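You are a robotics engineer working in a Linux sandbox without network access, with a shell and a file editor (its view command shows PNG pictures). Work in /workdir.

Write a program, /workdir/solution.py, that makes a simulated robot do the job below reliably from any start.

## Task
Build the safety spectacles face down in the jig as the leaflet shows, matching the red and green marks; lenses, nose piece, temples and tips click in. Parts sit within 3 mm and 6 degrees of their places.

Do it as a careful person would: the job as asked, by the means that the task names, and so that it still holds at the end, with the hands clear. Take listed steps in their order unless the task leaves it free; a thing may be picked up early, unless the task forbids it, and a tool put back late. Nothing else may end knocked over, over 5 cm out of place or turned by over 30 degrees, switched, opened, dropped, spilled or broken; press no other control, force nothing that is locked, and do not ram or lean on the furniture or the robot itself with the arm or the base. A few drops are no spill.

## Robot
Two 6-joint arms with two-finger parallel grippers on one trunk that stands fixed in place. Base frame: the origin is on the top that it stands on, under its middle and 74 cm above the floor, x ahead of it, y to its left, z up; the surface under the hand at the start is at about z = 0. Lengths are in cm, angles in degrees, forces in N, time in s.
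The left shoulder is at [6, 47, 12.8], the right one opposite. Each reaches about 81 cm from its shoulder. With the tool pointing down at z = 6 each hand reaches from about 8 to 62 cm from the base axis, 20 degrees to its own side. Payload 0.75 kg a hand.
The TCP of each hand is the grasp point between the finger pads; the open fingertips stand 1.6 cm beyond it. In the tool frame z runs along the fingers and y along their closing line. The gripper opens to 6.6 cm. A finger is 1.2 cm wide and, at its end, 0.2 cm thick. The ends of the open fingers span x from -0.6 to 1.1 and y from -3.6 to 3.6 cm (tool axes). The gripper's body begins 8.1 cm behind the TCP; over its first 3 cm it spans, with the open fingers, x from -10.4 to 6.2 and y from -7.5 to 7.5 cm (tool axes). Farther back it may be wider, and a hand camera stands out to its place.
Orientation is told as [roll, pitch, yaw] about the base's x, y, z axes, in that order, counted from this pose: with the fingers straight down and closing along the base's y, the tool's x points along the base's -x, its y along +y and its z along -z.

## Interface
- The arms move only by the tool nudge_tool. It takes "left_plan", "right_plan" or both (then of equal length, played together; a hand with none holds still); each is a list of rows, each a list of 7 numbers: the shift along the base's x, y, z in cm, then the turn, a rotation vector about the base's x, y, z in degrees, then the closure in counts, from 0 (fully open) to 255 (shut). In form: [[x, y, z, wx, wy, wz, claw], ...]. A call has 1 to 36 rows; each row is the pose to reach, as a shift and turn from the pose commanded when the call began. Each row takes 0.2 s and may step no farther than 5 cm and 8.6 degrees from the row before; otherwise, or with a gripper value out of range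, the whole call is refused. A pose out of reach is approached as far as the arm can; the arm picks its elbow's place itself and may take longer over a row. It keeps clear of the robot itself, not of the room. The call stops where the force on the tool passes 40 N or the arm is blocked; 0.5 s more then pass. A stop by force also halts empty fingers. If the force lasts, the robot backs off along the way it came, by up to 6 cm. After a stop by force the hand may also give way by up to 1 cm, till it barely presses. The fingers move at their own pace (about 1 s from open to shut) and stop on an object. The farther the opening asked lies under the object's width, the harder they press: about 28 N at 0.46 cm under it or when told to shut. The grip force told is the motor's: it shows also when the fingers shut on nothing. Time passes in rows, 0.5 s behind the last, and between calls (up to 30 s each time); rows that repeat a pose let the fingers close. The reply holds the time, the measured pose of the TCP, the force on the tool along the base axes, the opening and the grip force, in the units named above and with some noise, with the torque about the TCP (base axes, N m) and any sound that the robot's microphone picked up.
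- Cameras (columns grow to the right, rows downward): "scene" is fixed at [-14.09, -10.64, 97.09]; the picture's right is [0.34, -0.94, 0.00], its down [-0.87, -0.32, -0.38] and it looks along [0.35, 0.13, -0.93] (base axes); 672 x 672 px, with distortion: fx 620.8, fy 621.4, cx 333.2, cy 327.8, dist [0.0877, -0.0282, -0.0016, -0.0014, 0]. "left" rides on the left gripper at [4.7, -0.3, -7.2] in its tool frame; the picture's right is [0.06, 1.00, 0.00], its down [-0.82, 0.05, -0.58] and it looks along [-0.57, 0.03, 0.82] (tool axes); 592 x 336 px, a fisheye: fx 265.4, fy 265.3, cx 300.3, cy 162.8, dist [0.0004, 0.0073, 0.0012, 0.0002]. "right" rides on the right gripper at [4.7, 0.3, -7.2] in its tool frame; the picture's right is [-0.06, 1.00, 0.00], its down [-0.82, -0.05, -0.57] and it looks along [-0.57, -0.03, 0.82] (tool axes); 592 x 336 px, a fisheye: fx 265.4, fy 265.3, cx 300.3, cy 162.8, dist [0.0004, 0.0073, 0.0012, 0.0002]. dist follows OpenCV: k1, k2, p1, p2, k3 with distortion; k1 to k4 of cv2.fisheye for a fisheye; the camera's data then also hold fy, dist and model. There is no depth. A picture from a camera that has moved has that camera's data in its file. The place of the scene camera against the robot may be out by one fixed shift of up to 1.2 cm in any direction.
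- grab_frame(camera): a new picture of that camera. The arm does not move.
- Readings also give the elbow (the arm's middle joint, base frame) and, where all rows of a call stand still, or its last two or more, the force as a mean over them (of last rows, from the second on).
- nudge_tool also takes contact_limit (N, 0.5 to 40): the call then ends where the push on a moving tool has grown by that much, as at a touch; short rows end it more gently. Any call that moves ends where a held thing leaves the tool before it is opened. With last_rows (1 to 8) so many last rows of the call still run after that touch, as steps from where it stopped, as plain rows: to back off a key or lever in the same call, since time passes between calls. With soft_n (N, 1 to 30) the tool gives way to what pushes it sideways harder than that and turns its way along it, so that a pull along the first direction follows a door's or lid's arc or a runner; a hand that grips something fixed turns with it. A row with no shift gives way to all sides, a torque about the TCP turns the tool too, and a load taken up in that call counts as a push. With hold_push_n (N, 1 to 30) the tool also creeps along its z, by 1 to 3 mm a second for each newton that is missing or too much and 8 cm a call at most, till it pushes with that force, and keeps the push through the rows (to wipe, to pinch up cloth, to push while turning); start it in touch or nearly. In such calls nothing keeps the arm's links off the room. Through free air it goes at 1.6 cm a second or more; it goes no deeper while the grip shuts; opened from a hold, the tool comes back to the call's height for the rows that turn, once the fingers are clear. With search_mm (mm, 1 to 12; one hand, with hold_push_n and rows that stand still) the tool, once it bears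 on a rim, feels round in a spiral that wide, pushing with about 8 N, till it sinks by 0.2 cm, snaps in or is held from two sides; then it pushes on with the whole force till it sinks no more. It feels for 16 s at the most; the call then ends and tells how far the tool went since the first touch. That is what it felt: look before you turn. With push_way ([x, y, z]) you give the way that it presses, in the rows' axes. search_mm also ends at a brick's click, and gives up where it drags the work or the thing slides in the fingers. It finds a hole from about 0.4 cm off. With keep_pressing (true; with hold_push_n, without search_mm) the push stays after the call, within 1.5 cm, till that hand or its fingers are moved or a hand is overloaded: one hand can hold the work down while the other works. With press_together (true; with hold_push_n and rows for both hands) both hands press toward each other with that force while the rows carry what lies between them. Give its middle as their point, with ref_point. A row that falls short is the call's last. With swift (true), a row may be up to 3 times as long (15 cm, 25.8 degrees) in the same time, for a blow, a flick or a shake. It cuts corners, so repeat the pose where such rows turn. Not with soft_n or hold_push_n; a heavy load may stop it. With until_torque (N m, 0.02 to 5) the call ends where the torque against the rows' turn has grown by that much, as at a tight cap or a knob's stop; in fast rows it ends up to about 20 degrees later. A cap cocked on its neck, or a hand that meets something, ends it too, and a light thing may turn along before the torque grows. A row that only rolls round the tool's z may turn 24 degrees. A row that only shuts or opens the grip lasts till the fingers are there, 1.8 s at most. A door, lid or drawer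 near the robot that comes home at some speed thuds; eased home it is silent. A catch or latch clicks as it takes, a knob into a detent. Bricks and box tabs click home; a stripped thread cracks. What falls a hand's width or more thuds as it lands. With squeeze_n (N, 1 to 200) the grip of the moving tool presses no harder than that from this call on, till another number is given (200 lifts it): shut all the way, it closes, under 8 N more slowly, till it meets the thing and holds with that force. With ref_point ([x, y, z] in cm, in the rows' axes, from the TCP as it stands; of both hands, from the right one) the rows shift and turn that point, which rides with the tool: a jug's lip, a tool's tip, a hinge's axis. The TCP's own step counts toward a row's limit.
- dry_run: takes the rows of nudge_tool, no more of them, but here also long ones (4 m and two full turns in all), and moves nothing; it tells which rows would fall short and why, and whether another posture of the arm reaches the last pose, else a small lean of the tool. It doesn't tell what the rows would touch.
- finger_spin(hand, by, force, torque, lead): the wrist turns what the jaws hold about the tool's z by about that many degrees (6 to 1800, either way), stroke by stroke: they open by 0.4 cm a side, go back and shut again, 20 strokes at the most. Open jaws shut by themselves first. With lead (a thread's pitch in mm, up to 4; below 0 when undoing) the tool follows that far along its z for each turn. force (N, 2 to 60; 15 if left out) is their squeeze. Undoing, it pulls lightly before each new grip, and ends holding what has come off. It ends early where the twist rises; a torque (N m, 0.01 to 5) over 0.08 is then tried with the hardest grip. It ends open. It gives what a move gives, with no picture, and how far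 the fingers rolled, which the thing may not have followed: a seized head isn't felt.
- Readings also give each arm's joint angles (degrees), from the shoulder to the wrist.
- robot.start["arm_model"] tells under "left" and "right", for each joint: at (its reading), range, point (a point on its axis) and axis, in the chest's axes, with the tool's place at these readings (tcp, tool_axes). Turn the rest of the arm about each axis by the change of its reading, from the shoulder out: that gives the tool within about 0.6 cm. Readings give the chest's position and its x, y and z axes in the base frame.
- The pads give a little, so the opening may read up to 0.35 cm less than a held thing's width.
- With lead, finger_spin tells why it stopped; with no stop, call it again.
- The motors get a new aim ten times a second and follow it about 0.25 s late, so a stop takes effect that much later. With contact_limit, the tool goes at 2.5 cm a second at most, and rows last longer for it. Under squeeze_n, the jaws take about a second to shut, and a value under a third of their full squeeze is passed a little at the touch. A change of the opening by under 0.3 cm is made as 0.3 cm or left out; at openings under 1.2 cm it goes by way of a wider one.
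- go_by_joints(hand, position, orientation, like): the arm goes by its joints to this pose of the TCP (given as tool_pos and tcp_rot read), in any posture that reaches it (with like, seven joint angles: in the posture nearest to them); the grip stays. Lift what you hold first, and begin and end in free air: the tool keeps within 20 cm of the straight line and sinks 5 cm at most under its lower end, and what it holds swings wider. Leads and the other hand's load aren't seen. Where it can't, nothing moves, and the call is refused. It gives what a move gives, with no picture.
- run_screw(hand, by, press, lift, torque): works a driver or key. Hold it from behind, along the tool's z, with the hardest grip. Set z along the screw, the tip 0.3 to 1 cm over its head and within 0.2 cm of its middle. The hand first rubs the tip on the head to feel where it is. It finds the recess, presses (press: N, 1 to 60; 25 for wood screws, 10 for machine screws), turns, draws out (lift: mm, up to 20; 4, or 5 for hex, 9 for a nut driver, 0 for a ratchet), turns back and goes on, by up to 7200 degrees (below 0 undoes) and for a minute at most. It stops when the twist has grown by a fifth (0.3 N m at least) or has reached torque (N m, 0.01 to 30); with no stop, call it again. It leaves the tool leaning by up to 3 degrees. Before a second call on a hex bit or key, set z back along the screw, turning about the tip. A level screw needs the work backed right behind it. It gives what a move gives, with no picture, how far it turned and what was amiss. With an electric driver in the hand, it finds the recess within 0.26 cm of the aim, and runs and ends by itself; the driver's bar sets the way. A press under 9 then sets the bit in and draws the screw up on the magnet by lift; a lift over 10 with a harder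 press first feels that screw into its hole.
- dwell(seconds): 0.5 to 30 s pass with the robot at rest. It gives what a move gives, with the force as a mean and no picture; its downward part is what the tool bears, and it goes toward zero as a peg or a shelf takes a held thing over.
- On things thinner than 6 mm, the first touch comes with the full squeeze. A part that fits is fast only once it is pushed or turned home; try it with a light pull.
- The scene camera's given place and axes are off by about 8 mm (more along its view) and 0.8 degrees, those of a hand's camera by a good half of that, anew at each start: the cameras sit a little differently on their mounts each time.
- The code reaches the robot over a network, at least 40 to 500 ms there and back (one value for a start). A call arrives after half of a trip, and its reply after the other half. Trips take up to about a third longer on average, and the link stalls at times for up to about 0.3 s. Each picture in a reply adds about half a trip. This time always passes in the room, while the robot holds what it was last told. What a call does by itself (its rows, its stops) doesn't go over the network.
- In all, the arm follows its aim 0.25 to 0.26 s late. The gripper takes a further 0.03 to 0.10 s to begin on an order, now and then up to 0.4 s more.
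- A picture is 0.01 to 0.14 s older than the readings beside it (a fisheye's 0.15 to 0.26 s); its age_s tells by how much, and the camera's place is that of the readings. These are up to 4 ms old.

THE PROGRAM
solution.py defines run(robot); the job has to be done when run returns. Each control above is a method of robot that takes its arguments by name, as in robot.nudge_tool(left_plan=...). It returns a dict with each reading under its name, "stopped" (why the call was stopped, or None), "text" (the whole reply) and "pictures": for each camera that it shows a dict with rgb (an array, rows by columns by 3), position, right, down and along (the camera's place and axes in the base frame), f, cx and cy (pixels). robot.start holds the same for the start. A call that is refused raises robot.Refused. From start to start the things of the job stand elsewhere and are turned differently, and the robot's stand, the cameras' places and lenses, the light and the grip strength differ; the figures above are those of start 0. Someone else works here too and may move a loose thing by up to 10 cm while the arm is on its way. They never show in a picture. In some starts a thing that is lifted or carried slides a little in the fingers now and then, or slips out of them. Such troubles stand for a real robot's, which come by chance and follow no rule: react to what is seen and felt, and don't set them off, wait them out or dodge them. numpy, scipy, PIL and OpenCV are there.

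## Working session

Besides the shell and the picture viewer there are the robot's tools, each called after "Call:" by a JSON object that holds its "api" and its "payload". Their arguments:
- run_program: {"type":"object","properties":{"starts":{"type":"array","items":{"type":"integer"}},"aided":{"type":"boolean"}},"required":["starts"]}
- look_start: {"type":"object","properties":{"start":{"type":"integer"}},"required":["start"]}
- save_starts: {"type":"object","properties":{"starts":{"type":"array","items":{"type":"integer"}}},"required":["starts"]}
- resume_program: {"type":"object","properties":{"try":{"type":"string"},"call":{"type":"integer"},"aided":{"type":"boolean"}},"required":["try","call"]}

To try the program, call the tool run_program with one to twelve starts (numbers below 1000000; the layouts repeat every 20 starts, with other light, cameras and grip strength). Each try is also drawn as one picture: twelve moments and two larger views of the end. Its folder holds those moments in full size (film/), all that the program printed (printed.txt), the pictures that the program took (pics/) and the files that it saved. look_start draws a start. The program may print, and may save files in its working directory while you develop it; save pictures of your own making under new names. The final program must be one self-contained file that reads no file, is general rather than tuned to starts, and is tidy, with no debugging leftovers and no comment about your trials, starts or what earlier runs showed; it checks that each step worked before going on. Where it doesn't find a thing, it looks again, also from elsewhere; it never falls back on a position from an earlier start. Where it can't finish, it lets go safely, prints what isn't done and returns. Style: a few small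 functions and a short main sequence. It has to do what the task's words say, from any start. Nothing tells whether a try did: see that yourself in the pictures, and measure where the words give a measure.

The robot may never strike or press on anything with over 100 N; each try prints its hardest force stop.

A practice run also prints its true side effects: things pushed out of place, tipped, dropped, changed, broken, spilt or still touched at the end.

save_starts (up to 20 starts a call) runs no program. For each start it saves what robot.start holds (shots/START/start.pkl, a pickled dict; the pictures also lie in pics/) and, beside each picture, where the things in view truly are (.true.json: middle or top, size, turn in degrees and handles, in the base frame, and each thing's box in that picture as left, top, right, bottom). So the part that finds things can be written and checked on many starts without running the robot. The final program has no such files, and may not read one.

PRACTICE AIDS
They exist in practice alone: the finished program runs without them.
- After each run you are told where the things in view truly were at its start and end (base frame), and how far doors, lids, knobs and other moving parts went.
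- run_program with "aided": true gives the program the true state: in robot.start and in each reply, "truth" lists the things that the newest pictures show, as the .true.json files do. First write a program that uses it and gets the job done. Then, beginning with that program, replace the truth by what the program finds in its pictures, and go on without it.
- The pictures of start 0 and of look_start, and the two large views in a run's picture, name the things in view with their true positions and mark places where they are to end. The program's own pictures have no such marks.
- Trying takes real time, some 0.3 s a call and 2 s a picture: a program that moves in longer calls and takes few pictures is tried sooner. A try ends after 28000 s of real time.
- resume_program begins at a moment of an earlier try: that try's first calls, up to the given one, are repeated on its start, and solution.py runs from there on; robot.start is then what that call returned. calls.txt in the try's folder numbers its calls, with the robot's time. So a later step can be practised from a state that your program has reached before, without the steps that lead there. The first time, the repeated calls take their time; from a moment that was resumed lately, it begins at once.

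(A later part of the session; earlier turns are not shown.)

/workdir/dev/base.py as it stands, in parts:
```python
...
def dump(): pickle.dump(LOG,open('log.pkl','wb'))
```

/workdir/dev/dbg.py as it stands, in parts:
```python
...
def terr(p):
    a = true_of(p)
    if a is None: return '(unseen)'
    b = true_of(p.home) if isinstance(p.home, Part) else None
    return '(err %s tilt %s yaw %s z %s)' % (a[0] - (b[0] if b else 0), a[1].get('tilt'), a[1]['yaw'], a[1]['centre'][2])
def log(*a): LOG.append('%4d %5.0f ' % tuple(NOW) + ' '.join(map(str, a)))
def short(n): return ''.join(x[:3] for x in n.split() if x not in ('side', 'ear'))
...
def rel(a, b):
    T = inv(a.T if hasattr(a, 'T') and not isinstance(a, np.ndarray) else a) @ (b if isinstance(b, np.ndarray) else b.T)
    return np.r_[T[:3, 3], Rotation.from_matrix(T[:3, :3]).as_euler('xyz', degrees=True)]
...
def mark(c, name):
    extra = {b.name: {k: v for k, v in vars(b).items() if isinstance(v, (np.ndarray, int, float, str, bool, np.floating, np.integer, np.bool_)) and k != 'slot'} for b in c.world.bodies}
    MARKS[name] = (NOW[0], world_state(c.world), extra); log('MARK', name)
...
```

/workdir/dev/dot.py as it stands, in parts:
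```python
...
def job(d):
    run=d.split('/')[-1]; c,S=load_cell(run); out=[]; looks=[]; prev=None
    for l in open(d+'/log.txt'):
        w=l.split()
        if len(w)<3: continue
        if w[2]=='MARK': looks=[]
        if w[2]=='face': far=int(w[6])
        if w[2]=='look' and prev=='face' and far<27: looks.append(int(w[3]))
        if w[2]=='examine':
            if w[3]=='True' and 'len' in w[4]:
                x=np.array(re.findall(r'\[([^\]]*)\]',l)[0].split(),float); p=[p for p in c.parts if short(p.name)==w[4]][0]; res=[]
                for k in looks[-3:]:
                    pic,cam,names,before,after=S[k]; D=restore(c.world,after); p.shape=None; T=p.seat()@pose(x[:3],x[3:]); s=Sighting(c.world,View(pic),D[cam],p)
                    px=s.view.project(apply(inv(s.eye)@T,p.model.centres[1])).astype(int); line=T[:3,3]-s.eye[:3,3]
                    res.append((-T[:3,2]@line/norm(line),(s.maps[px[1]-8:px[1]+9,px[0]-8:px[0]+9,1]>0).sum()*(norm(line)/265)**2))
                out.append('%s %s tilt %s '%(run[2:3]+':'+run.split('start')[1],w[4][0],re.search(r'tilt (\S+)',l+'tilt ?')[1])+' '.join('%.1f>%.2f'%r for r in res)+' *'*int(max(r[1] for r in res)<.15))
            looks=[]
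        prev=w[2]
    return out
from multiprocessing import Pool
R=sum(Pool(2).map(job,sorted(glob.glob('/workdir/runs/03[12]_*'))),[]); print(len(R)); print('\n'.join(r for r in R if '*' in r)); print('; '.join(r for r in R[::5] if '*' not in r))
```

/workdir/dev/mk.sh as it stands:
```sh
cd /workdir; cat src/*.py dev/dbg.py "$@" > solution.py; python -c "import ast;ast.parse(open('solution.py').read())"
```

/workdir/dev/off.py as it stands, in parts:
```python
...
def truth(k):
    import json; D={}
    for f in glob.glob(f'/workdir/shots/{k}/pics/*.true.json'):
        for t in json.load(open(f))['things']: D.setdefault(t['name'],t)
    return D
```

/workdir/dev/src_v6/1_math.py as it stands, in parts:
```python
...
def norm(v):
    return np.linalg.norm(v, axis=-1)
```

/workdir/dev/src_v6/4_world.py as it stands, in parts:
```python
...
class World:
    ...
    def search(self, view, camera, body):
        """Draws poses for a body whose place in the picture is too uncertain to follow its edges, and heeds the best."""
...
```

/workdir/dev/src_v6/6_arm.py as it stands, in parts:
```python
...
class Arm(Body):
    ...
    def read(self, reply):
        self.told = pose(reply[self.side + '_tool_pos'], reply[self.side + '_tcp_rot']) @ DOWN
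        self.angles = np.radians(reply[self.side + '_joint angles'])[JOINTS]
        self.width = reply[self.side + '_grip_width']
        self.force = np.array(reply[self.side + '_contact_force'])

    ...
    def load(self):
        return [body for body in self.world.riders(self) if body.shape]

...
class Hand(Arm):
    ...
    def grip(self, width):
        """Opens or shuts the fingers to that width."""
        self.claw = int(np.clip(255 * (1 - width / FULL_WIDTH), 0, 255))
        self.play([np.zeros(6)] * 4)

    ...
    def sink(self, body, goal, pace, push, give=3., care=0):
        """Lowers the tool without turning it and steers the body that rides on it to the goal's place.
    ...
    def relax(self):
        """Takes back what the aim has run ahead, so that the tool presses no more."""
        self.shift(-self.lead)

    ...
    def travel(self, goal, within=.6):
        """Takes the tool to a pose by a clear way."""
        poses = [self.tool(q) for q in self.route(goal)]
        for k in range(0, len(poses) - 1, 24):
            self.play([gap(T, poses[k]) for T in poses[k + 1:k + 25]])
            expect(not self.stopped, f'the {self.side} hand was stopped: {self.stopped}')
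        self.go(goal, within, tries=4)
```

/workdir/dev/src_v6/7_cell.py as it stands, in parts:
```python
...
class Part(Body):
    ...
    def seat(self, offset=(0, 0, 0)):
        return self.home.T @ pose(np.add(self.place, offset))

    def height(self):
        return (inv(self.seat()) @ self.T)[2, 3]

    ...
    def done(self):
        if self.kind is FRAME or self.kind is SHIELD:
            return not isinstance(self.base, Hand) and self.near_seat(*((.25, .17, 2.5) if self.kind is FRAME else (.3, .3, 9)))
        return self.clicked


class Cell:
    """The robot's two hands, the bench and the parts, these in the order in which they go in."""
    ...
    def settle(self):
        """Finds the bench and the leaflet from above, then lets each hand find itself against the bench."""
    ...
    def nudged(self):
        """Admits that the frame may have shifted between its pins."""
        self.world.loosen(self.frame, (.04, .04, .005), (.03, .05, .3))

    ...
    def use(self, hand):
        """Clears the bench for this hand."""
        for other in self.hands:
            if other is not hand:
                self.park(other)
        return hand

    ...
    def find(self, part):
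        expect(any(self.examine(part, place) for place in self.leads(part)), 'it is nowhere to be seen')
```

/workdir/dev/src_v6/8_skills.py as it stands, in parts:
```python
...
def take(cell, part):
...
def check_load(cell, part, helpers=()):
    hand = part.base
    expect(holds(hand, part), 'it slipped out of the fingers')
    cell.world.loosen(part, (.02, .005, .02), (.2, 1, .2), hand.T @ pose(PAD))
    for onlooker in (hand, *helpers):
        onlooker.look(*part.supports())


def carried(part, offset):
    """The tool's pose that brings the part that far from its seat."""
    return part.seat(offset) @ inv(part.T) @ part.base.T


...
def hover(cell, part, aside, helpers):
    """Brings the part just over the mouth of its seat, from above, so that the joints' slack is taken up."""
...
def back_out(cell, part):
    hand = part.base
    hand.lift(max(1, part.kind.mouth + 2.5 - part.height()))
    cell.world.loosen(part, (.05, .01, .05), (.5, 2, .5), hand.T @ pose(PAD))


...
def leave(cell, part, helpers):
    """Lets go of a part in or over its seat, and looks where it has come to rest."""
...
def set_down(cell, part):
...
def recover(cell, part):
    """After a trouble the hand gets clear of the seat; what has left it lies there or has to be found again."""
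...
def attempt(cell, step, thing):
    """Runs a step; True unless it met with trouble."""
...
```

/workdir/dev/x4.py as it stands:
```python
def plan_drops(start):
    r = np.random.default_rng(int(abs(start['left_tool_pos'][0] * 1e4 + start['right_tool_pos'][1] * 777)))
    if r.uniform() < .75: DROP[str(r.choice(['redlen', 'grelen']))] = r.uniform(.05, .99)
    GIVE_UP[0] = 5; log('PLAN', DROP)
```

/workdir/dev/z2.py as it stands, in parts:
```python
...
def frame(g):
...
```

```bash
cd /workdir; cat > dev/ins.py <<'E'
# ins.py runs-glob part-regex : every plug attempt
import glob,re,sys,numpy as np
def arr(s): return np.array(s.split(),float)
for d in sorted(glob.glob('/workdir/runs/'+sys.argv[1]+'_*')):
    L=open(d+'/log.txt').read().split('\n'); g=''
    for i,l in enumerate(L):
        w=l.split()
        if len(w)<4: continue
        if w[2]=='take' and 'grip' in w: k=w.index('grip'); g=w[k+1][0]+' '+w[k+3]+' p%+.0f y%+.0f'%tuple(arr(re.findall(r'\[([^\]]*)\]',l)[-1])[4:])
        if w[2]=='hover' and re.search(sys.argv[2],w[3]):
            a=[arr(x) for x in re.findall(r'\[([^\]]*)\]',l)]; s='%s %s %s | hov %+.2f %+.2f %.2f'%(d.split('start')[1],w[3],g,*a[0][:3])
            if len(a)>1: s+=' err %+.2f %+.2f %+.2f'%tuple(a[1])
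            j=i+1
            while j<len(L) and L[j].split()[2] not in('plug','thread','lay','hover','END'):
                x=L[j].split()
                if x[2]=='sink': b=[arr(y) for y in re.findall(r'\[([^\]]*)\]',L[j])]; s+=' | s%s %+.2f %+.2f %.2f F%.0f'%(x[3],*b[0],b[1][2])
                if x[2]=='search': s+=' | SRCH '+(re.findall(r'touch: \[([^\]]*)\]',L[j]) or ['?'])[0].replace(',','')
                if x[2]=='!!': s+=' !'+x[3][:5]
                j+=1
            if 'tilt' in L[j]: s+=' > tilt '+re.search(r'tilt (\d+)',L[j])[1]
            print(s)
E
python dev/ins.py 033 'tem|nos'
```

```text
45 nospie r w1.52 p-10 y+0 | hov +0.01 +0.04 0.78 err -0.05 -0.04 +0.07 | s8 -0.03 +0.04 0.07 F7 !snap | s3 -0.03 +0.04 0.57 F17 > tilt 1
45 gretem r w0.88 p-35 y+90 | hov -0.08 -0.07 1.08 err +0.03 -0.06 +0.02 | s3 -0.04 +0.10 0.64 F2 !snap | SRCH -0.17 -0.12 -0.82 | s0 -0.00 +0.24 0.48 F2 > tilt 3
45 redtem r w0.88 p-35 y+90 | hov +0.02 +0.05 1.10 err -0.10 -0.06 +0.04 | s6 +0.01 -0.05 -0.10 F3 !snap | s4 -0.01 +0.11 0.52 F14 > tilt 3
46 nospie r w1.52 p-10 y-0 | hov +0.06 +0.02 0.77 err -0.02 -0.08 +0.11 | s5 +0.08 -0.04 0.10 F6 !snap | s3 +0.09 +0.01 0.57 F18 > tilt 2
46 gretem r w0.39 p-35 y-0 | hov +0.02 +0.01 1.09 err -0.09 -0.03 +0.04 | s6 +0.03 -0.04 -0.06 F2 !snap | s4 +0.08 +0.07 0.55 F14 > tilt 2
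46 redtem r w0.88 p-35 y+90 | hov -0.03 -0.02 1.07 err +0.08 -0.02 +0.01 | s4 +0.10 +0.13 0.35 F6 !snap | SRCH -0.15 0.16 -0.78 > tilt 5
47 nospie l w1.52 p-10 y+0 | hov -0.01 +0.08 0.74 err -0.08 +0.00 +0.10 | s6 +0.04 -0.01 0.05 F8 !snap | s2 +0.07 -0.06 0.56 F11 > tilt 1
47 gretem r w0.39 p-35 y+0 | hov +0.00 -0.02 1.03 err +0.07 -0.07 +0.07 | s5 +0.03 -0.04 0.26 F1 !snap | SRCH 0.02 0.04 -0.09 | s0 +0.19 +0.08 0.50 F3 > tilt 2
47 redtem r w0.88 p-35 y+90 | hov -0.08 -0.06 0.94 err -0.09 -0.03 -0.02 | s3 -0.09 -0.04 0.47 F1 !snap | SRCH -0.01 0.09 -0.12 | s0 +0.01 +0.29 0.51 F-1 > tilt 2
48 nospie r w1.52 p-10 y-0 | hov -0.07 -0.12 0.72 err +0.06 -0.02 +0.06 | s7 +0.08 +0.06 0.06 F6 !snap | s3 +0.08 +0.04 0.55 F18 > tilt 0
48 gretem r w0.39 p-35 y-0 | hov -0.01 +0.01 1.07 err -0.08 -0.10 -0.00 | s6 +0.01 -0.03 -0.06 F2 !snap | s4 +0.08 +0.04 0.52 F14 > tilt 0
48 redtem r w0.39 p-35 y+0 | hov +0.06 -0.06 1.09 err +0.14 +0.01 +0.04 | s6 -0.03 +0.00 -0.10 F2 !snap | s4 +0.02 +0.02 0.49 F12 > tilt 1
52 nospie l w1.52 p-25 y+0 | hov +0.07 -0.05 0.80 err +0.09 -0.08 +0.05 | s8 +0.04 -0.02 0.05 F4 !snap | s5 +0.10 -0.11 0.52 F20 > tilt 1
52 gretem r w0.88 p-35 y+90 | hov -0.02 -0.01 1.09 err +0.07 -0.01 +0.12 | s3 -0.01 +0.03 0.59 F1 !snap | SRCH 0.04 -0.01 -0.09 | s0 +0.10 +0.13 0.59 F0 > tilt 0
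52 redtem r w0.88 p-40 y+90 | hov -0.12 +0.00 1.08 err -0.03 -0.07 +0.03 | s4 +0.16 +0.13 0.43 F1 !None | SRCH -0.12 -0.2 -0.6 | s25 +0.10 +0.28 0.72 F31 > tilt 12
52 redtem r w0.88 p-40 y+90 | hov -0.03 -0.08 1.00 err +0.02 -0.22 +0.04 | s3 +0.06 +0.09 0.39 F6 !snap | SRCH -0.08 0.04 -0.13 > tilt 4
56 nospie l w1.52 p-20 y+180 | hov -0.16 +0.16 0.66 err +0.00 -0.06 -0.17 | s3 -0.07 +0.17 0.01 F1 > tilt 2
56 nospie l w1.52 p-20 y+180 | hov -0.03 +0.01 0.66 err -0.11 -0.08 -0.00 | s3 +0.04 -0.09 0.37 F7 | SRCH 0.21 0.26 0.0 > tilt 2
56 nospie l w1.52 p-20 y+180 | hov -0.06 +0.19 0.77 err -0.23 -0.01 -0.08 | s5 +0.01 -0.06 0.35 F8 | SRCH -0.33 0.13 -0.42 !snap | s7 -0.21 -0.07 0.41 F22 > tilt 0
56 gretem r w0.39 p-35 y+0 | hov -0.03 -0.04 1.01 err -0.04 -0.07 +0.05 | s4 +0.12 +0.12 0.41 F6 !None | SRCH 0.17 0.4 -0.53 > tilt 2
56 gretem r w0.39 p-35 y+0 | hov +0.02 -0.17 1.09 err +0.04 -0.11 +0.03 | s7 +0.08 +0.11 0.01 F2 !snap | s3 +0.06 +0.10 0.50 F7 > tilt 1
56 redtem r w0.88 p-35 y+90 | hov +0.09 -0.05 1.07 err +0.12 -0.02 +0.01 | s7 -0.05 -0.01 0.01 F2 !snap | s5 +0.04 +0.05 0.51 F11 > tilt 1
57 nospie l w1.52 p-10 y-0 | hov -0.02 +0.01 0.78 err -0.06 -0.02 +0.08 | s3 +0.05 -0.08 0.48 F6 !snap | SRCH -0.14 0.16 -0.49 | s0 -0.06 -0.03 0.60 F1 > tilt 1
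57 gretem r w0.39 p-35 y-0 | hov -0.00 +0.03 0.98 err -0.00 -0.01 +0.12 | s3 +0.06 +0.25 0.41 F9 !None | SRCH -0.11 0.46 -0.51 > tilt 1
57 gretem r w0.39 p-35 y-0 | hov -0.00 -0.04 1.03 err -0.03 -0.11 +0.07 | s4 +0.02 +0.13 0.39 F6 !snap | SRCH -0.06 -0.17 -0.82 | s0 +0.06 +0.01 0.48 F6 > tilt 1
57 redtem r w0.88 p-35 y+90 | hov +0.04 -0.02 1.08 err +0.04 -0.02 +0.21 | s5 +0.05 +0.01 0.30 F3 !snap | SRCH 0.05 0.16 -0.08 | s0 +0.06 +0.21 0.65 F2 > tilt 2
58 nospie r w1.52 p-5 y+0 | hov -0.02 -0.05 0.68 err -0.05 +0.08 +0.11 | s3 +0.05 +0.06 0.49 F1 !snap | SRCH -0.09 -0.12 -0.13 | s0 +0.01 +0.01 0.63 F3 > tilt 1
58 gretem r w0.39 p-35 y+0 | hov -0.01 -0.01 1.08 err +0.14 -0.06 +0.01 | s4 +0.10 +0.16 0.39 F6 !snap | SRCH -0.22 -0.29 -0.84 | s0 +0.08 +0.06 0.48 F2 > tilt 1
58 redtem r w0.88 p-35 y+90 | hov -0.08 -0.05 1.05 err +0.08 -0.02 -0.01 | s3 +0.05 +0.03 0.63 F2 | SRCH -0.03 0.35 -0.1 > tilt 10
```

```bash
cd /workdir; cat > dev/x5.py <<'E'

def pecks(cell, part, n, r):
    cell.world.clicked = False; mark(cell, short(part.name) + 'p')
    for _ in range(4):
        try:
            if not part.shape: cell.find(part)
            take(cell, part)
            if part.grip.slide: break
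            set_down(cell, part)
        except Trouble: recover(cell, part)
    hand, mouth = part.base, part.kind.mouth
    cell.use(hand).travel(carried(part, (0, 0, mouth + 2.7)))
    helpers = cell.helpers(hand, part.seat((0, 0, mouth + .5))[:3, 3])
    for k in range(n):
        aside = r.uniform(-.17, .17, 2) * (k > 0)
        hover(cell, part, aside, helpers); a = rel(part.seat(), part)
        check_load(cell, part, helpers); b = rel(part.seat(), part); rows = []
        _pl = hand.play
        def pl(*x, **kw): _pl(*x, **kw); rows.append([*rel(part.seat(), part)[:3], *hand.force, hand.lead[2]])
        hand.play = pl
        hand.sink(part, part.seat((*(b[:2] if k % 2 else aside), mouth - .3)), .12, 5.5, .65)
        del hand.play
        ok = part.height() < mouth - .17
        radial = part.T[:2, 3] - hand.shoulder[:2]
        PECKS.append(dict(part=short(part.name), side=hand.side, pinch=part.grip.pinch.width, aside=aside, a=a, b=b, rows=np.array(rows), ok=ok, radial=radial / norm(radial), tool=hand.T[:3, 2].copy(), helpers=len(helpers), k=k))
        log('PECK', ok, aside, a[:3], b[:3], rel(part.seat(), part)[:3], terr(part))
        hand.relax(); cell.nudged()
        if cell.world.clicked: leave(cell, part, helpers); part.clicked = True; return
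        back_out(cell, part)
    for _ in range(2):
        if not part.done() and not attempt(cell, mount, part): attempt(cell, recover, part)
PECKS = []
def _run(robot):
    cell = Cell(robot); cell.settle(); CELL[0] = cell; r = np.random.default_rng(int(abs(robot.start['left_tool_pos'][0] * 1e4)))
    try:
        for _ in range(4):
            if not cell.frame.done() and not attempt(cell, mount, cell.frame): attempt(cell, recover, cell.frame)
        for part, n in zip(cell.parts[3:6], (10, 14, 14)):
            try: pecks(cell, part, n, r)
            except Trouble as e:
                print(part.name, e); attempt(cell, recover, part)
                if part.base in cell.hands: attempt(cell, set_down, part)
    finally: _pk.dump(PECKS, open('pecks.pkl', 'wb'))
E
sh dev/mk.sh dev/x5.py
```

```text
(no output)
```

Call:
{"api": "run_program", "payload": {"starts": [52,56,57,58,46,43], "aided": true}}

```text
start 52: the program ran to its end; ended at 2217 s after 1748 calls; force stops 0; side effects: none; picture: runs/034_start52/film.png
truly, at the start (base frame, cm): frame front middle [17.5, 27.0, 3.0], turned -90.0 degrees; side shield middle [17.1, -15.5, 3.2], turned -90.0 degrees; side shield middle [17.1, -20.5, 3.2], turned -90.0 degrees; red-dot lens middle [27.0, 32.0, 2.8], turned -90.0 degrees; red-band temple middle [26.0, -15.5, 6.2], turned -90.0 degrees; ear tip middle [24.9, -25.5, 4.0], turned -90.0 degrees; green-dot lens middle [26.5, 22.5, 2.8], turned -88.0 degrees; green-band temple middle [26.0, -20.5, 6.2], turned -90.0 degrees; ear tip middle [24.9, -30.5, 4.0], turned -90.0 degrees; nose piece middle [8.6, 4.8, 0.8], turned -158.0 degrees; leaflet middle [46.2, -6.9, 13.3], turned -106.0 degrees; steel test ball middle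 [39.0, 29.0, 1.2], turned -90.0 degrees
truly, at the end (base frame, cm): frame front middle [21.0, 2.0, 3.6], turned -90.0 degrees; side shield middle [17.1, -15.5, 3.2], turned -90.0 degrees; side shield middle [17.1, -20.5, 3.2], turned -90.0 degrees; red-dot lens middle [27.0, 32.0, 2.8], turned -90.0 degrees; red-band temple middle [21.9, 9.2, 8.9], turned -88.0 degrees; ear tip middle [24.9, -25.5, 4.0], turned -90.0 degrees; green-dot lens middle [26.5, 22.5, 2.8], turned -88.0 degrees; green-band temple middle [22.0, -5.2, 8.9], turned -87.0 degrees; ear tip middle [24.9, -30.5, 4.0], turned -90.0 degrees; nose piece middle [21.0, 2.0, 4.0], turned -90.0 degrees; steel test ball middle [39.0, 29.0, 1.2], turned -90.0 degrees; leaflet middle [46.2, -6.9, 13.3], turned -106.0 degrees

start 56: the program ran to its end; ended at 2628 s after 2010 calls; force stops 0; side effects: sp temple red is still touched; picture: runs/034_start56/film.png
truly, at the start (base frame, cm): frame front middle [22.5, 32.0, 3.0], turned -90.0 degrees; side shield middle [22.1, -10.5, 3.2], turned -90.0 degrees; side shield middle [22.1, -15.5, 3.2], turned -90.0 degrees; red-dot lens middle [31.6, 36.4, 2.8], turned -88.0 degrees; red-band temple middle [31.0, -10.5, 6.2], turned -90.0 degrees; ear tip middle [29.9, -20.5, 4.0], turned -90.0 degrees; green-dot lens middle [31.7, 30.0, 2.3], turned -90.0 degrees; green-band temple middle [31.0, -15.5, 6.2], turned -90.0 degrees; ear tip middle [29.9, -25.5, 4.0], turned -90.0 degrees; nose piece middle [37.2, -1.2, 0.8], turned 80.0 degrees; leaflet middle [52.6, -3.1, 13.3], turned -90.0 degrees; steel test ball middle [44.0, 34.0, 1.2], turned -90.0 degrees
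truly, at the end (base frame, cm): frame front middle [21.6, -8.6, 3.2], turned -37.0 degrees; side shield middle [22.1, -10.5, 3.2], turned -90.0 degrees; side shield middle [22.1, -15.6, 3.2], turned -88.0 degrees; red-dot lens middle [31.6, 36.4, 2.8], turned -88.0 degrees; red-band temple middle [26.5, -9.3, 24.2], turned -74.0 degrees; ear tip middle [29.9, -20.5, 4.0], turned -90.0 degrees; green-dot lens middle [31.7, 30.0, 2.3], turned -90.0 degrees; green-band temple middle [24.2, -17.3, 3.4], turned -37.0 degrees; ear tip middle [29.9, -25.5, 4.0], turned -90.0 degrees; nose piece middle [21.4, -9.0, 3.1], turned -37.0 degrees; leaflet middle [52.6, -3.1, 13.3], turned -90.0 degrees
red temple: it does not go in
red temple: it does not go in

start 57: the program ran to its end; ended at 1888 s after 1693 calls; force stops 0; side effects: none; picture: runs/034_start57/film.png
truly, at the start (base frame, cm): frame front middle [27.5, 32.0, 3.0], turned -90.0 degrees; side shield middle [27.1, -10.5, 3.2], turned -90.0 degrees; side shield middle [27.1, -15.5, 3.2], turned -90.0 degrees; red-dot lens middle [37.5, 36.0, 2.8], turned -90.0 degrees; red-band temple middle [36.0, -10.5, 6.2], turned -90.0 degrees; ear tip middle [34.9, -20.5, 4.0], turned -90.0 degrees; green-dot lens middle [37.0, 27.0, 2.8], turned -90.0 degrees; green-band temple middle [36.0, -15.5, 6.2], turned -90.0 degrees; ear tip middle [34.9, -25.5, 4.0], turned -90.0 degrees; nose piece middle [21.6, 0.8, 0.8], turned 146.0 degrees; steel test ball middle [49.0, 34.0, 1.2], turned -90.0 degrees; leaflet middle [59.3, -0.9, 13.3], turned -75.0 degrees
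truly, at the end (base frame, cm): frame front middle [31.0, 6.9, 3.6], turned -90.0 degrees; side shield middle [27.1, -10.5, 3.2], turned -90.0 degrees; side shield middle [27.1, -15.5, 3.2], turned -90.0 degrees; red-dot lens middle [37.5, 36.0, 2.8], turned -90.0 degrees; red-band temple middle [32.0, 14.2, 8.9], turned -91.0 degrees; ear tip middle [34.9, -20.5, 4.0], turned -90.0 degrees; green-dot lens middle [37.0, 27.0, 2.8], turned -90.0 degrees; green-band temple middle [32.0, -0.2, 8.9], turned -90.0 degrees; ear tip middle [34.9, -25.5, 4.0], turned -90.0 degrees; nose piece middle [31.1, 7.0, 4.0], turned -90.0 degrees; steel test ball middle [49.0, 34.0, 1.2], turned -90.0 degrees; leaflet middle [59.3, -0.9, 13.3], turned -75.0 degrees

start 58: the program ran to its end; ended at 2069 s after 1816 calls; force stops 0; side effects: none; picture: runs/034_start58/film.png
truly, at the start (base frame, cm): frame front middle [22.5, 27.0, 3.0], turned -90.0 degrees; side shield middle [22.1, -15.5, 3.2], turned -90.0 degrees; side shield middle [22.1, -20.5, 3.2], turned -90.0 degrees; red-dot lens middle [32.0, 32.0, 2.8], turned -90.0 degrees; red-band temple middle [31.0, -15.5, 6.2], turned -90.0 degrees; ear tip middle [29.9, -25.5, 4.0], turned -90.0 degrees; green-dot lens middle [31.9, 22.1, 2.8], turned -90.0 degrees; green-band temple middle [31.0, -20.5, 6.2], turned -90.0 degrees; ear tip middle [29.9, -30.5, 4.0], turned -90.0 degrees; nose piece middle [38.1, -27.1, 0.8], turned -112.0 degrees; leaflet middle [53.1, -7.5, 13.3], turned -86.0 degrees; steel test ball middle [44.0, 29.0, 1.2], turned -90.0 degrees
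truly, at the end (base frame, cm): frame front middle [25.5, -2.8, 3.6], turned -89.0 degrees; side shield middle [22.1, -15.5, 3.2], turned -90.0 degrees; side shield middle [22.1, -20.5, 3.2], turned -90.0 degrees; red-dot lens middle [32.0, 32.0, 2.8], turned -90.0 degrees; red-band temple middle [26.3, 4.4, 8.9], turned -90.0 degrees; green-dot lens middle [31.9, 22.1, 2.8], turned -90.0 degrees; green-band temple middle [26.6, -10.0, 8.9], turned -86.0 degrees; nose piece middle [25.5, -2.8, 4.0], turned -88.0 degrees; leaflet middle [53.1, -7.5, 13.3], turned -86.0 degrees; steel test ball middle [44.0, 29.0, 1.2], turned -90.0 degrees

start 46: the program ran to its end; ended at 1948 s after 1628 calls; force stops 0; side effects: none; picture: runs/034_start46/film.png
truly, at the start (base frame, cm): frame front middle [17.5, 17.0, 3.0], turned -90.0 degrees; side shield middle [17.1, -25.5, 3.2], turned -90.0 degrees; side shield middle [17.1, -30.5, 3.2], turned -90.0 degrees; red-dot lens middle [26.6, 22.4, 2.8], turned -88.0 degrees; red-band temple middle [26.0, -25.5, 6.2], turned -90.0 degrees; ear tip middle [24.9, -35.5, 4.0], turned -90.0 degrees; green-dot lens middle [26.9, 13.4, 2.7], turned -93.0 degrees; green-band temple middle [26.0, -30.5, 6.2], turned -90.0 degrees; ear tip middle [24.9, -40.5, 4.0], turned -90.0 degrees; nose piece middle [14.0, -19.9, 1.1], turned 115.0 degrees; steel test ball middle [39.0, 19.0, 1.2], turned -90.0 degrees; leaflet middle [48.0, -11.7, 13.3], turned -94.0 degrees
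truly, at the end (base frame, cm): frame front middle [21.0, -8.0, 3.6], turned -90.0 degrees; side shield middle [17.1, -25.5, 3.2], turned -90.0 degrees; side shield middle [17.1, -30.5, 3.2], turned -90.0 degrees; red-dot lens middle [26.6, 22.4, 2.8], turned -88.0 degrees; red-band temple middle [21.9, -0.8, 8.9], turned -86.0 degrees; ear tip middle [24.9, -35.5, 4.0], turned -90.0 degrees; green-dot lens middle [26.9, 13.4, 2.7], turned -93.0 degrees; green-band temple middle [22.0, -15.2, 8.9], turned -90.0 degrees; ear tip middle [24.9, -40.5, 4.0], turned -90.0 degrees; nose piece middle [21.0, -8.0, 4.0], turned -91.0 degrees; steel test ball middle [39.0, 19.0, 1.2], turned -90.0 degrees; leaflet middle [48.0, -11.7, 13.3], turned -94.0 degrees

start 43: the program ran to its end; ended at 1845 s after 1827 calls; force stops 0; side effects: none; picture: runs/034_start43/film.png
truly, at the start (base frame, cm): frame front middle [27.5, 27.0, 3.0], turned -90.0 degrees; side shield middle [27.1, -15.5, 3.2], turned -90.0 degrees; side shield middle [27.1, -20.5, 3.2], turned -90.0 degrees; red-dot lens middle [37.0, 31.4, 2.8], turned -99.0 degrees; red-band temple middle [36.0, -15.5, 6.2], turned -90.0 degrees; ear tip middle [34.9, -25.5, 4.0], turned -90.0 degrees; green-dot lens middle [37.0, 22.0, 2.8], turned -90.0 degrees; green-band temple middle [36.0, -20.5, 6.2], turned -90.0 degrees; ear tip middle [34.9, -30.5, 4.0], turned -90.0 degrees; nose piece middle [34.0, -34.7, 1.0], turned 94.0 degrees; leaflet middle [58.1, -8.0, 13.3], turned -101.0 degrees
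truly, at the end (base frame, cm): frame front middle [30.7, -2.6, 3.6], turned -87.0 degrees; side shield middle [27.1, -15.5, 3.2], turned -90.0 degrees; side shield middle [27.1, -20.5, 3.2], turned -90.0 degrees; red-dot lens middle [37.0, 31.4, 2.8], turned -99.0 degrees; red-band temple middle [31.4, 4.6, 8.9], turned -87.0 degrees; ear tip middle [34.9, -25.5, 4.0], turned -90.0 degrees; green-dot lens middle [37.0, 22.0, 2.8], turned -90.0 degrees; green-band temple middle [32.0, -9.7, 8.9], turned -89.0 degrees; ear tip middle [34.9, -30.5, 4.0], turned -90.0 degrees; nose piece middle [30.7, -2.6, 4.0], turned -86.0 degrees; leaflet middle [58.1, -8.0, 13.3], turned -101.0 degrees
```

```bash
cd /workdir; for r in 58 43 56; do echo == $r; python - <<E
import pickle,numpy as np
H=pickle.load(open('runs/034_start$r/truth.pkl','rb')); last=None
for n,T in H:
    for t in T:
        if t['name'].startswith('frame'):
            c=np.array(t['centre'])
            if n>100 and (last is None or np.abs(c-last).max()>.35): print(n,c,t['yaw'],t.get('tilt'),end='; '); last=c
print()
E
done | cut -c1-900; grep -c PECK runs/034*/log.txt
```

```text
== 58
101 [26.   2.1  3.6] -90.0 0; 680 [25.9  1.6  4.5] -88.0 6; 681 [25.9  1.6  5.1] -87.0 11; 684 [25.9  1.3  4. ] -93.0 3; 925 [26.1  0.7  3.9] -92.0 3; 1010 [26.1  0.5  4.5] -92.0 3; 1013 [26.2  0.5  5.3] -92.0 9; 1014 [26.3  0.2  6.2] -93.0 18; 1015 [26.4  0.2  5.3] -94.0 10; 1016 [26.   0.1  3.9] -91.0 4; 1055 [25.9 -0.4  3.9] -90.0 4; 1215 [25.8 -1.   3.6] -88.0 0; 1381 [25.7 -1.4  3.6] -88.0 0; 1623 [25.6 -1.8  3.6] -89.0 0; 1709 [25.5 -2.2  3.6] -89.0 0; 1747 [25.5 -2.6  3.6] -89.0 0; 
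== 43
101 [31.   2.   3.6] -91.0 0; 227 [31.   1.9  4. ] -90.0 3; 228 [31.   2.   3.6] -90.0 0; 640 [31.1  1.6  3.9] -91.0 3; 645 [31.1  1.2  3.9] -92.0 3; 717 [31.1  1.6  3.9] -91.0 3; 796 [31.1  1.2  3.9] -92.0 5; 918 [31.2  0.6  4. ] -95.0 10; 965 [31.3  0.2  4. ] -96.0 11; 1038 [31.2 -0.2  4. ] -96.0 11; 1088 [31.  -0.3  4.5] -93.0 11; 1090 [30.6 -0.5  5.5] -89.0 20; 1093 [31.1 -0.8  3.6] -91.0 0; 1229 [30.9 -1.2  3.6] -88.0 0; 1667 [30.6 -1.8  3.6] -90.0 0; 1709 [30.5 -2.2  3.6] -88.0 0; 1813 [30.5 -2.6  3.6] -88.0 0; 1819 [30.8 -2.2  3.6] -87.0 1; 1821 [30.7 -2.6  3.6] -88.0 1; 
== 56
101 [26.1  6.9  3.6] -90.0 0; 149 [25.9  7.1  4. ] -90.0 4; 150 [26.   7.1  3.6] -91.0 0; 240 [25.8  7.4  4.1] -92.0 9; 270 [25.7  7.   3.9] -94.0 10; 389 [25.4  6.5  3.6] -99.0 1; 683 [25.2  6.1  3.6] -99.0 0; 798 [25.2  5.6  3.6] -98.0 0; 843 [25.1  5.2  3.6] -98.0 0; 1072 [24.9  4.8  3.6] -95.0 0; 1115 [24.5  4.7  3.6] -91.0 0; 1444 [24.3  4.3  3.6] -92.0 0; 1541 [23.8  4.   3.8] -95.0 1; 1542 [24.4  4.   4.5] -91.0 2; 1543 [24.3  4.3  6.3] -92.0 4; 1547 [24.4  4.4  5.8] -91.0 6; 1550 [24.4  4.2  5.2] -91.0 6; 1555 [24.4  4.2  4.7] -91.0 7; 1564 [24.5  4.   5.4] -91.0 6; 1566 [24.4  4.1  4.9] -91.0 5; 1569 [24.5  4.5  4.7] -91.0 6; 1570 [24.3  4.3  4.2] -92.0 5; 1578 [24.3  4.2  4.8] -91.0 5; 1579 [24.5  4.4  7. ] -91.0 6; 1581 [24.5  3.7  6.3] -91.0 9; 1584 [24.8  3.4  8.7] -89.0 14; 1588 [24.9  3.3  8.2] -89.0 14; 1592 [24.9  3.3  7.8] -89.0 15; 1596 [24.8  3.4  7.4] -89.0 14; 1602 
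runs/034_start43/log.txt:38
runs/034_start46/log.txt:38
runs/034_start52/log.txt:38
runs/034_start56/log.txt:38
runs/034_start57/log.txt:38
runs/034_start58/log.txt:38
```

```bash
cd /workdir; cat > dev/pk.py <<'E'
import glob,pickle,sys,numpy as np
np.set_printoptions(precision=2,suppress=True,linewidth=200)
for d in sorted(glob.glob('/workdir/runs/034_*')):
    P=pickle.load(open(d+'/pecks.pkl','rb'))
    for part in ('nospie','gretem','redtem'):
        Q=[p for p in P if p['part']==part]
        if not Q: continue
        print(d[-2:],part,Q[0]['side'][0],Q[0]['pinch'],'rad',Q[0]['radial'],'tool',Q[0]['tool'],'h',Q[0]['helpers'],'look shift sd',np.std([p['b'][:3]-p['a'][:3] for p in Q],0),'mean',np.mean([p['b'][:3]-p['a'][:3] for p in Q],0))
        mouth=.52 if part=='nospie' else .82
        def touch(p):
            R=np.vstack([p['b'][:3],p['rows'][:,:3]]); k=np.nonzero(R[:,2]<mouth+.1)[0]
            if not len(k) or k[0]==0: return R[-1 if not len(k) else 0,:2]
            k=k[0]; f=(R[k-1,2]-mouth-.1)/(R[k-1,2]-R[k,2]); return R[k-1,:2]*(1-f)+R[k,:2]*f
        for ok in (1,0): print('   ','in ' if ok else 'out',' '.join('%+3.0f,%+3.0f%s'%(*touch(p)*100,'' if ok else '(%.0f)'%((p['rows'][-1,2]-mouth)*100)) for p in Q if p['ok']==ok))
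E
python dev/pk.py
```

```text
43 nospie r 1.52 rad [0.47 0.88] tool [ 0.21  0.02 -0.98] h 1 look shift sd [0.01 0.01 0.02] mean [ 0.01  0.   -0.01]
    in   -6,+11  +2, -5  +8, +4 -17,-15  +1, +2
    out  +4,-15(-1) +25, +7(8) -21, -9(10) +17,-12(11)  -3,+19(16)
43 gretem r 0.39 rad [0.53 0.85] tool [ 0.58  0.02 -0.81] h 1 look shift sd [0.02 0.03 0.02] mean [ 0. -0. -0.]
    in   +2,-12  +6, +2  +9, -8  -1, -4 -17, -2  -9, +6 -11, +1 -11, +2  +7, -3 -24, +8
    out  +3, +5(-3) +17,-20(-2) -17, +8(-4) +13,+24(-2)
43 redtem r 0.88 rad [0.43 0.9 ] tool [-0.02  0.58 -0.82] h 1 look shift sd [0.02 0.02 0.02] mean [ 0.01  0.   -0.01]
    in   -9, +2 +14,+11  +7,+12 -17,-23 -16, +8  -7, +1 -13, -2
    out +26, +7(-5) -24,-12(0)  -3, -9(-5)  -9,+26(-4) -19,+15(-3) +14,+11(-4)  -7,+19(-5)
46 nospie r 1.52 rad [0.38 0.93] tool [ 0.16 -0.02 -0.99] h 1 look shift sd [0.01 0.02 0.02] mean [-0.01 -0.    0.  ]
    in   -5, -1 +10, -2  -6, +1  -9, -7
    out  +9, -0(13) +19, -8(7) +14, -6(8) +21, -9(12) -16, +4(8)  -2,+13(10)
46 gretem r 0.39 rad [0.44 0.9 ] tool [ 0.59 -0.01 -0.81] h 1 look shift sd [0.02 0.02 0.02] mean [-0.   -0.    0.01]
    in   +2, -8  -8, +8 -10, -7  -1, -0 +11,+14  +4,+14  -8,-15  -1, -2  -9, +6
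    out -16, +1(-2) -18, -5(-0) -13,+17(3) +19,+16(-5)  +5, +6(-3)
46 redtem r 0.88 rad [0.33 0.94] tool [ 0.02  0.57 -0.82] h 1 look shift sd [0.02 0.02 0.02] mean [ 0.   -0.01 -0.  ]
    in   +4, +4  +3, -7  -8, +7
    out  +6, +4(-2)  -9, +5(-4) +10, -3(-0)  -6,+29(-3)  +2, +4(-4) +16, -6(-2) +15,+20(-3) -18,-14(-2)  -4,-25(-2)  -5,-15(-14) +12,-18(-2)
52 nospie l 1.52 rad [ 0.33 -0.94] tool [ 0.41  0.02 -0.91] h 1 look shift sd [0.01 0.02 0.02] mean [-0.  0. -0.]
    in   +3, +5  +2, -2  +9, +0  -0, +9
    out +15,+15(10) -12,+14(11)  -2, -7(-1) +15, -9(8) +12,-25(12)  -9,-14(11)
52 gretem r 0.88 rad [0.35 0.94] tool [ 0.02  0.55 -0.83] h 1 look shift sd [0.02 0.05 0.02] mean [0.01 0.   0.  ]
    in  +13,-14  -3, -2  -9, +2  -3, -8 -10, +6  -1, -5  +4, +5
    out  +9, +3(-4) +11,+14(-9)  -3, -1(-10)  -7,-20(-6) +19, +3(-6)  +9,-14(-3) -13,+12(-0)
52 redtem r 0.88 rad [0.27 0.96] tool [ 0.    0.62 -0.78] h 1 look shift sd [0.03 0.03 0.02] mean [-0.01 -0.01  0.  ]
    in   -5,+18  -0, -7  -4, -2  -1,+10  -5, +2 -14,+12
    out +18, +9(-1) -20, +9(-2) +29, +5(-3)  +8,-13(-4) -28, +7(-5)  +3,-21(-7) +14,-11(-5) +11, -1(-3)
56 nospie l 1.52 rad [ 0.46 -0.89] tool [-0.24 -0.03 -0.97] h 1 look shift sd [0.04 0.02 0.12] mean [0.01 0.   0.06]
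    in   +1, -6  +7, +1  +5,-11  +5,+12
    out -10, +2(-4) +14,-10(8) -10, +5(14) +15,+12(11)  -6,-17(9)  +8,-11(-1)
56 gretem r 0.39 rad [0.38 0.93] tool [ 0.56 -0.07 -0.82] h 1 look shift sd [0.03 0.02 0.02] mean [-0.03 -0.   -0.02]
    in   -5,+10  -9, -1  -7, -5 -15, +4 -10, -8  +3, -8
    out -17,-14(-3)  -8,-17(1)  -6, +7(3)  +0, +0(-5) -17, +8(-2) -16,-16(-3) -10,+11(0) -12, -5(-2)
56 redtem r 0.88 rad [0.32 0.95] tool [ 0.03  0.58 -0.82] h 1 look shift sd [0.08 0.07 0.05] mean [-0.03  0.03  0.01]Traceback (most recent call last):
  File "/workdir/dev/pk.py", line 14, in <module>
    for ok in (1,0): print('   ','in ' if ok else 'out',' '.join('%+3.0f,%+3.0f%s'%(*touch(p)*100,'' if ok else '(%.0f)'%((p['rows'][-1,2]-mouth)*100)) for p in Q if p['ok']==ok))
                                                        ~~~~~~~~^^^^^^^^^^^^^^^^^^^^^^^^^^^^^^^^^^^^^^^^^^^^^^^^^^^^^^^^^^^^^^^^^^^^^^^^^^^^^^^^^^^^^^^^^^^^^^^^^^^^^^^^^^^^^^^^^^
  File "/workdir/dev/pk.py", line 14, in <genexpr>
    for ok in (1,0): print('   ','in ' if ok else 'out',' '.join('%+3.0f,%+3.0f%s'%(*touch(p)*100,'' if ok else '(%.0f)'%((p['rows'][-1,2]-mouth)*100)) for p in Q if p['ok']==ok))
                                                                                     ~~~~~^^^
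  File "/workdir/dev/pk.py", line 11, in touch
    R=np.vstack([p['b'][:3],p['rows'][:,:3]]); k=np.nonzero(R[:,2]<mouth+.1)[0]
                            ~~~~~~~~~^^^^^^
IndexError: too many indices for array: array is 1-dimensional, but 2 were indexed
```

```bash
cd /workdir; ls; ls src dev runs | head -120; wc src/*.py
```

```text
dev
pics
runs
shots
solution.py
src
start0
dev:
E.pkl
E2.pkl
ba.py
base.py
c1.py
c2.py
c3.py
c4.py
cam.py
cc.py
cl.py
cm.py
cm2.py
dbg.py
dot.py
ds.py
e1.py
e2.py
e3.py
e4.py
e5.py
e6.py
e7.py
ed.py
el.py
emb.py
f0.py
f1.py
f2.py
f3.py
f4.py
f5.py
found.pkl
fset.pkl
fset.py
g.pkl
g0.py
g1.py
g2.pkl
g2.py
g3.pkl
g4.pkl
g5.py
g6.py
g7.py
g8.py
geo.py
h1.py
hv.py
ins.py
kin.py
m0.py
m1.py
m2.py
m3.py
m4.py
m5.py
m6.py
m7.py
mk.sh
mk_cell.py
mv.py
o1.py
o2.py
o3.py
o4.py
off.py
old
ov.py
p1.py
p2.py
p3.py
p4.py
p5.py
pk.py
plot.py
r2.py
rc.py
reach.py
rect.py
rt.py
s1.py
seg.sh
sheet.py
src_v1
src_v2
src_v3
src_v4
src_v5
src_v6
st.py
st2.py
st3.py
st4.py
state.py
stj.py
sum.sh
t1.py
t2.py
t3.py
tipm.py
tr.py
vis.py
why.py
x0.py
x1.py
x2.py
x3.py
x4.py
x5.py
y1.py
z1.py
z2.py
z3.py
z4.py
z5.py
z6.py
z7.py
zv.py
   80   301  2283 src/1_math.py
  222  1524 11668 src/2_shapes.py
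  100   775  6152 src/3_view.py
  167   946  8227 src/4_world.py
  138  1178  9256 src/5_find.py
  269  1753 13721 src/6_arm.py
  234  1715 13460 src/7_cell.py
  371  1993 15776 src/8_skills.py
 1581 10185 80543 total
```

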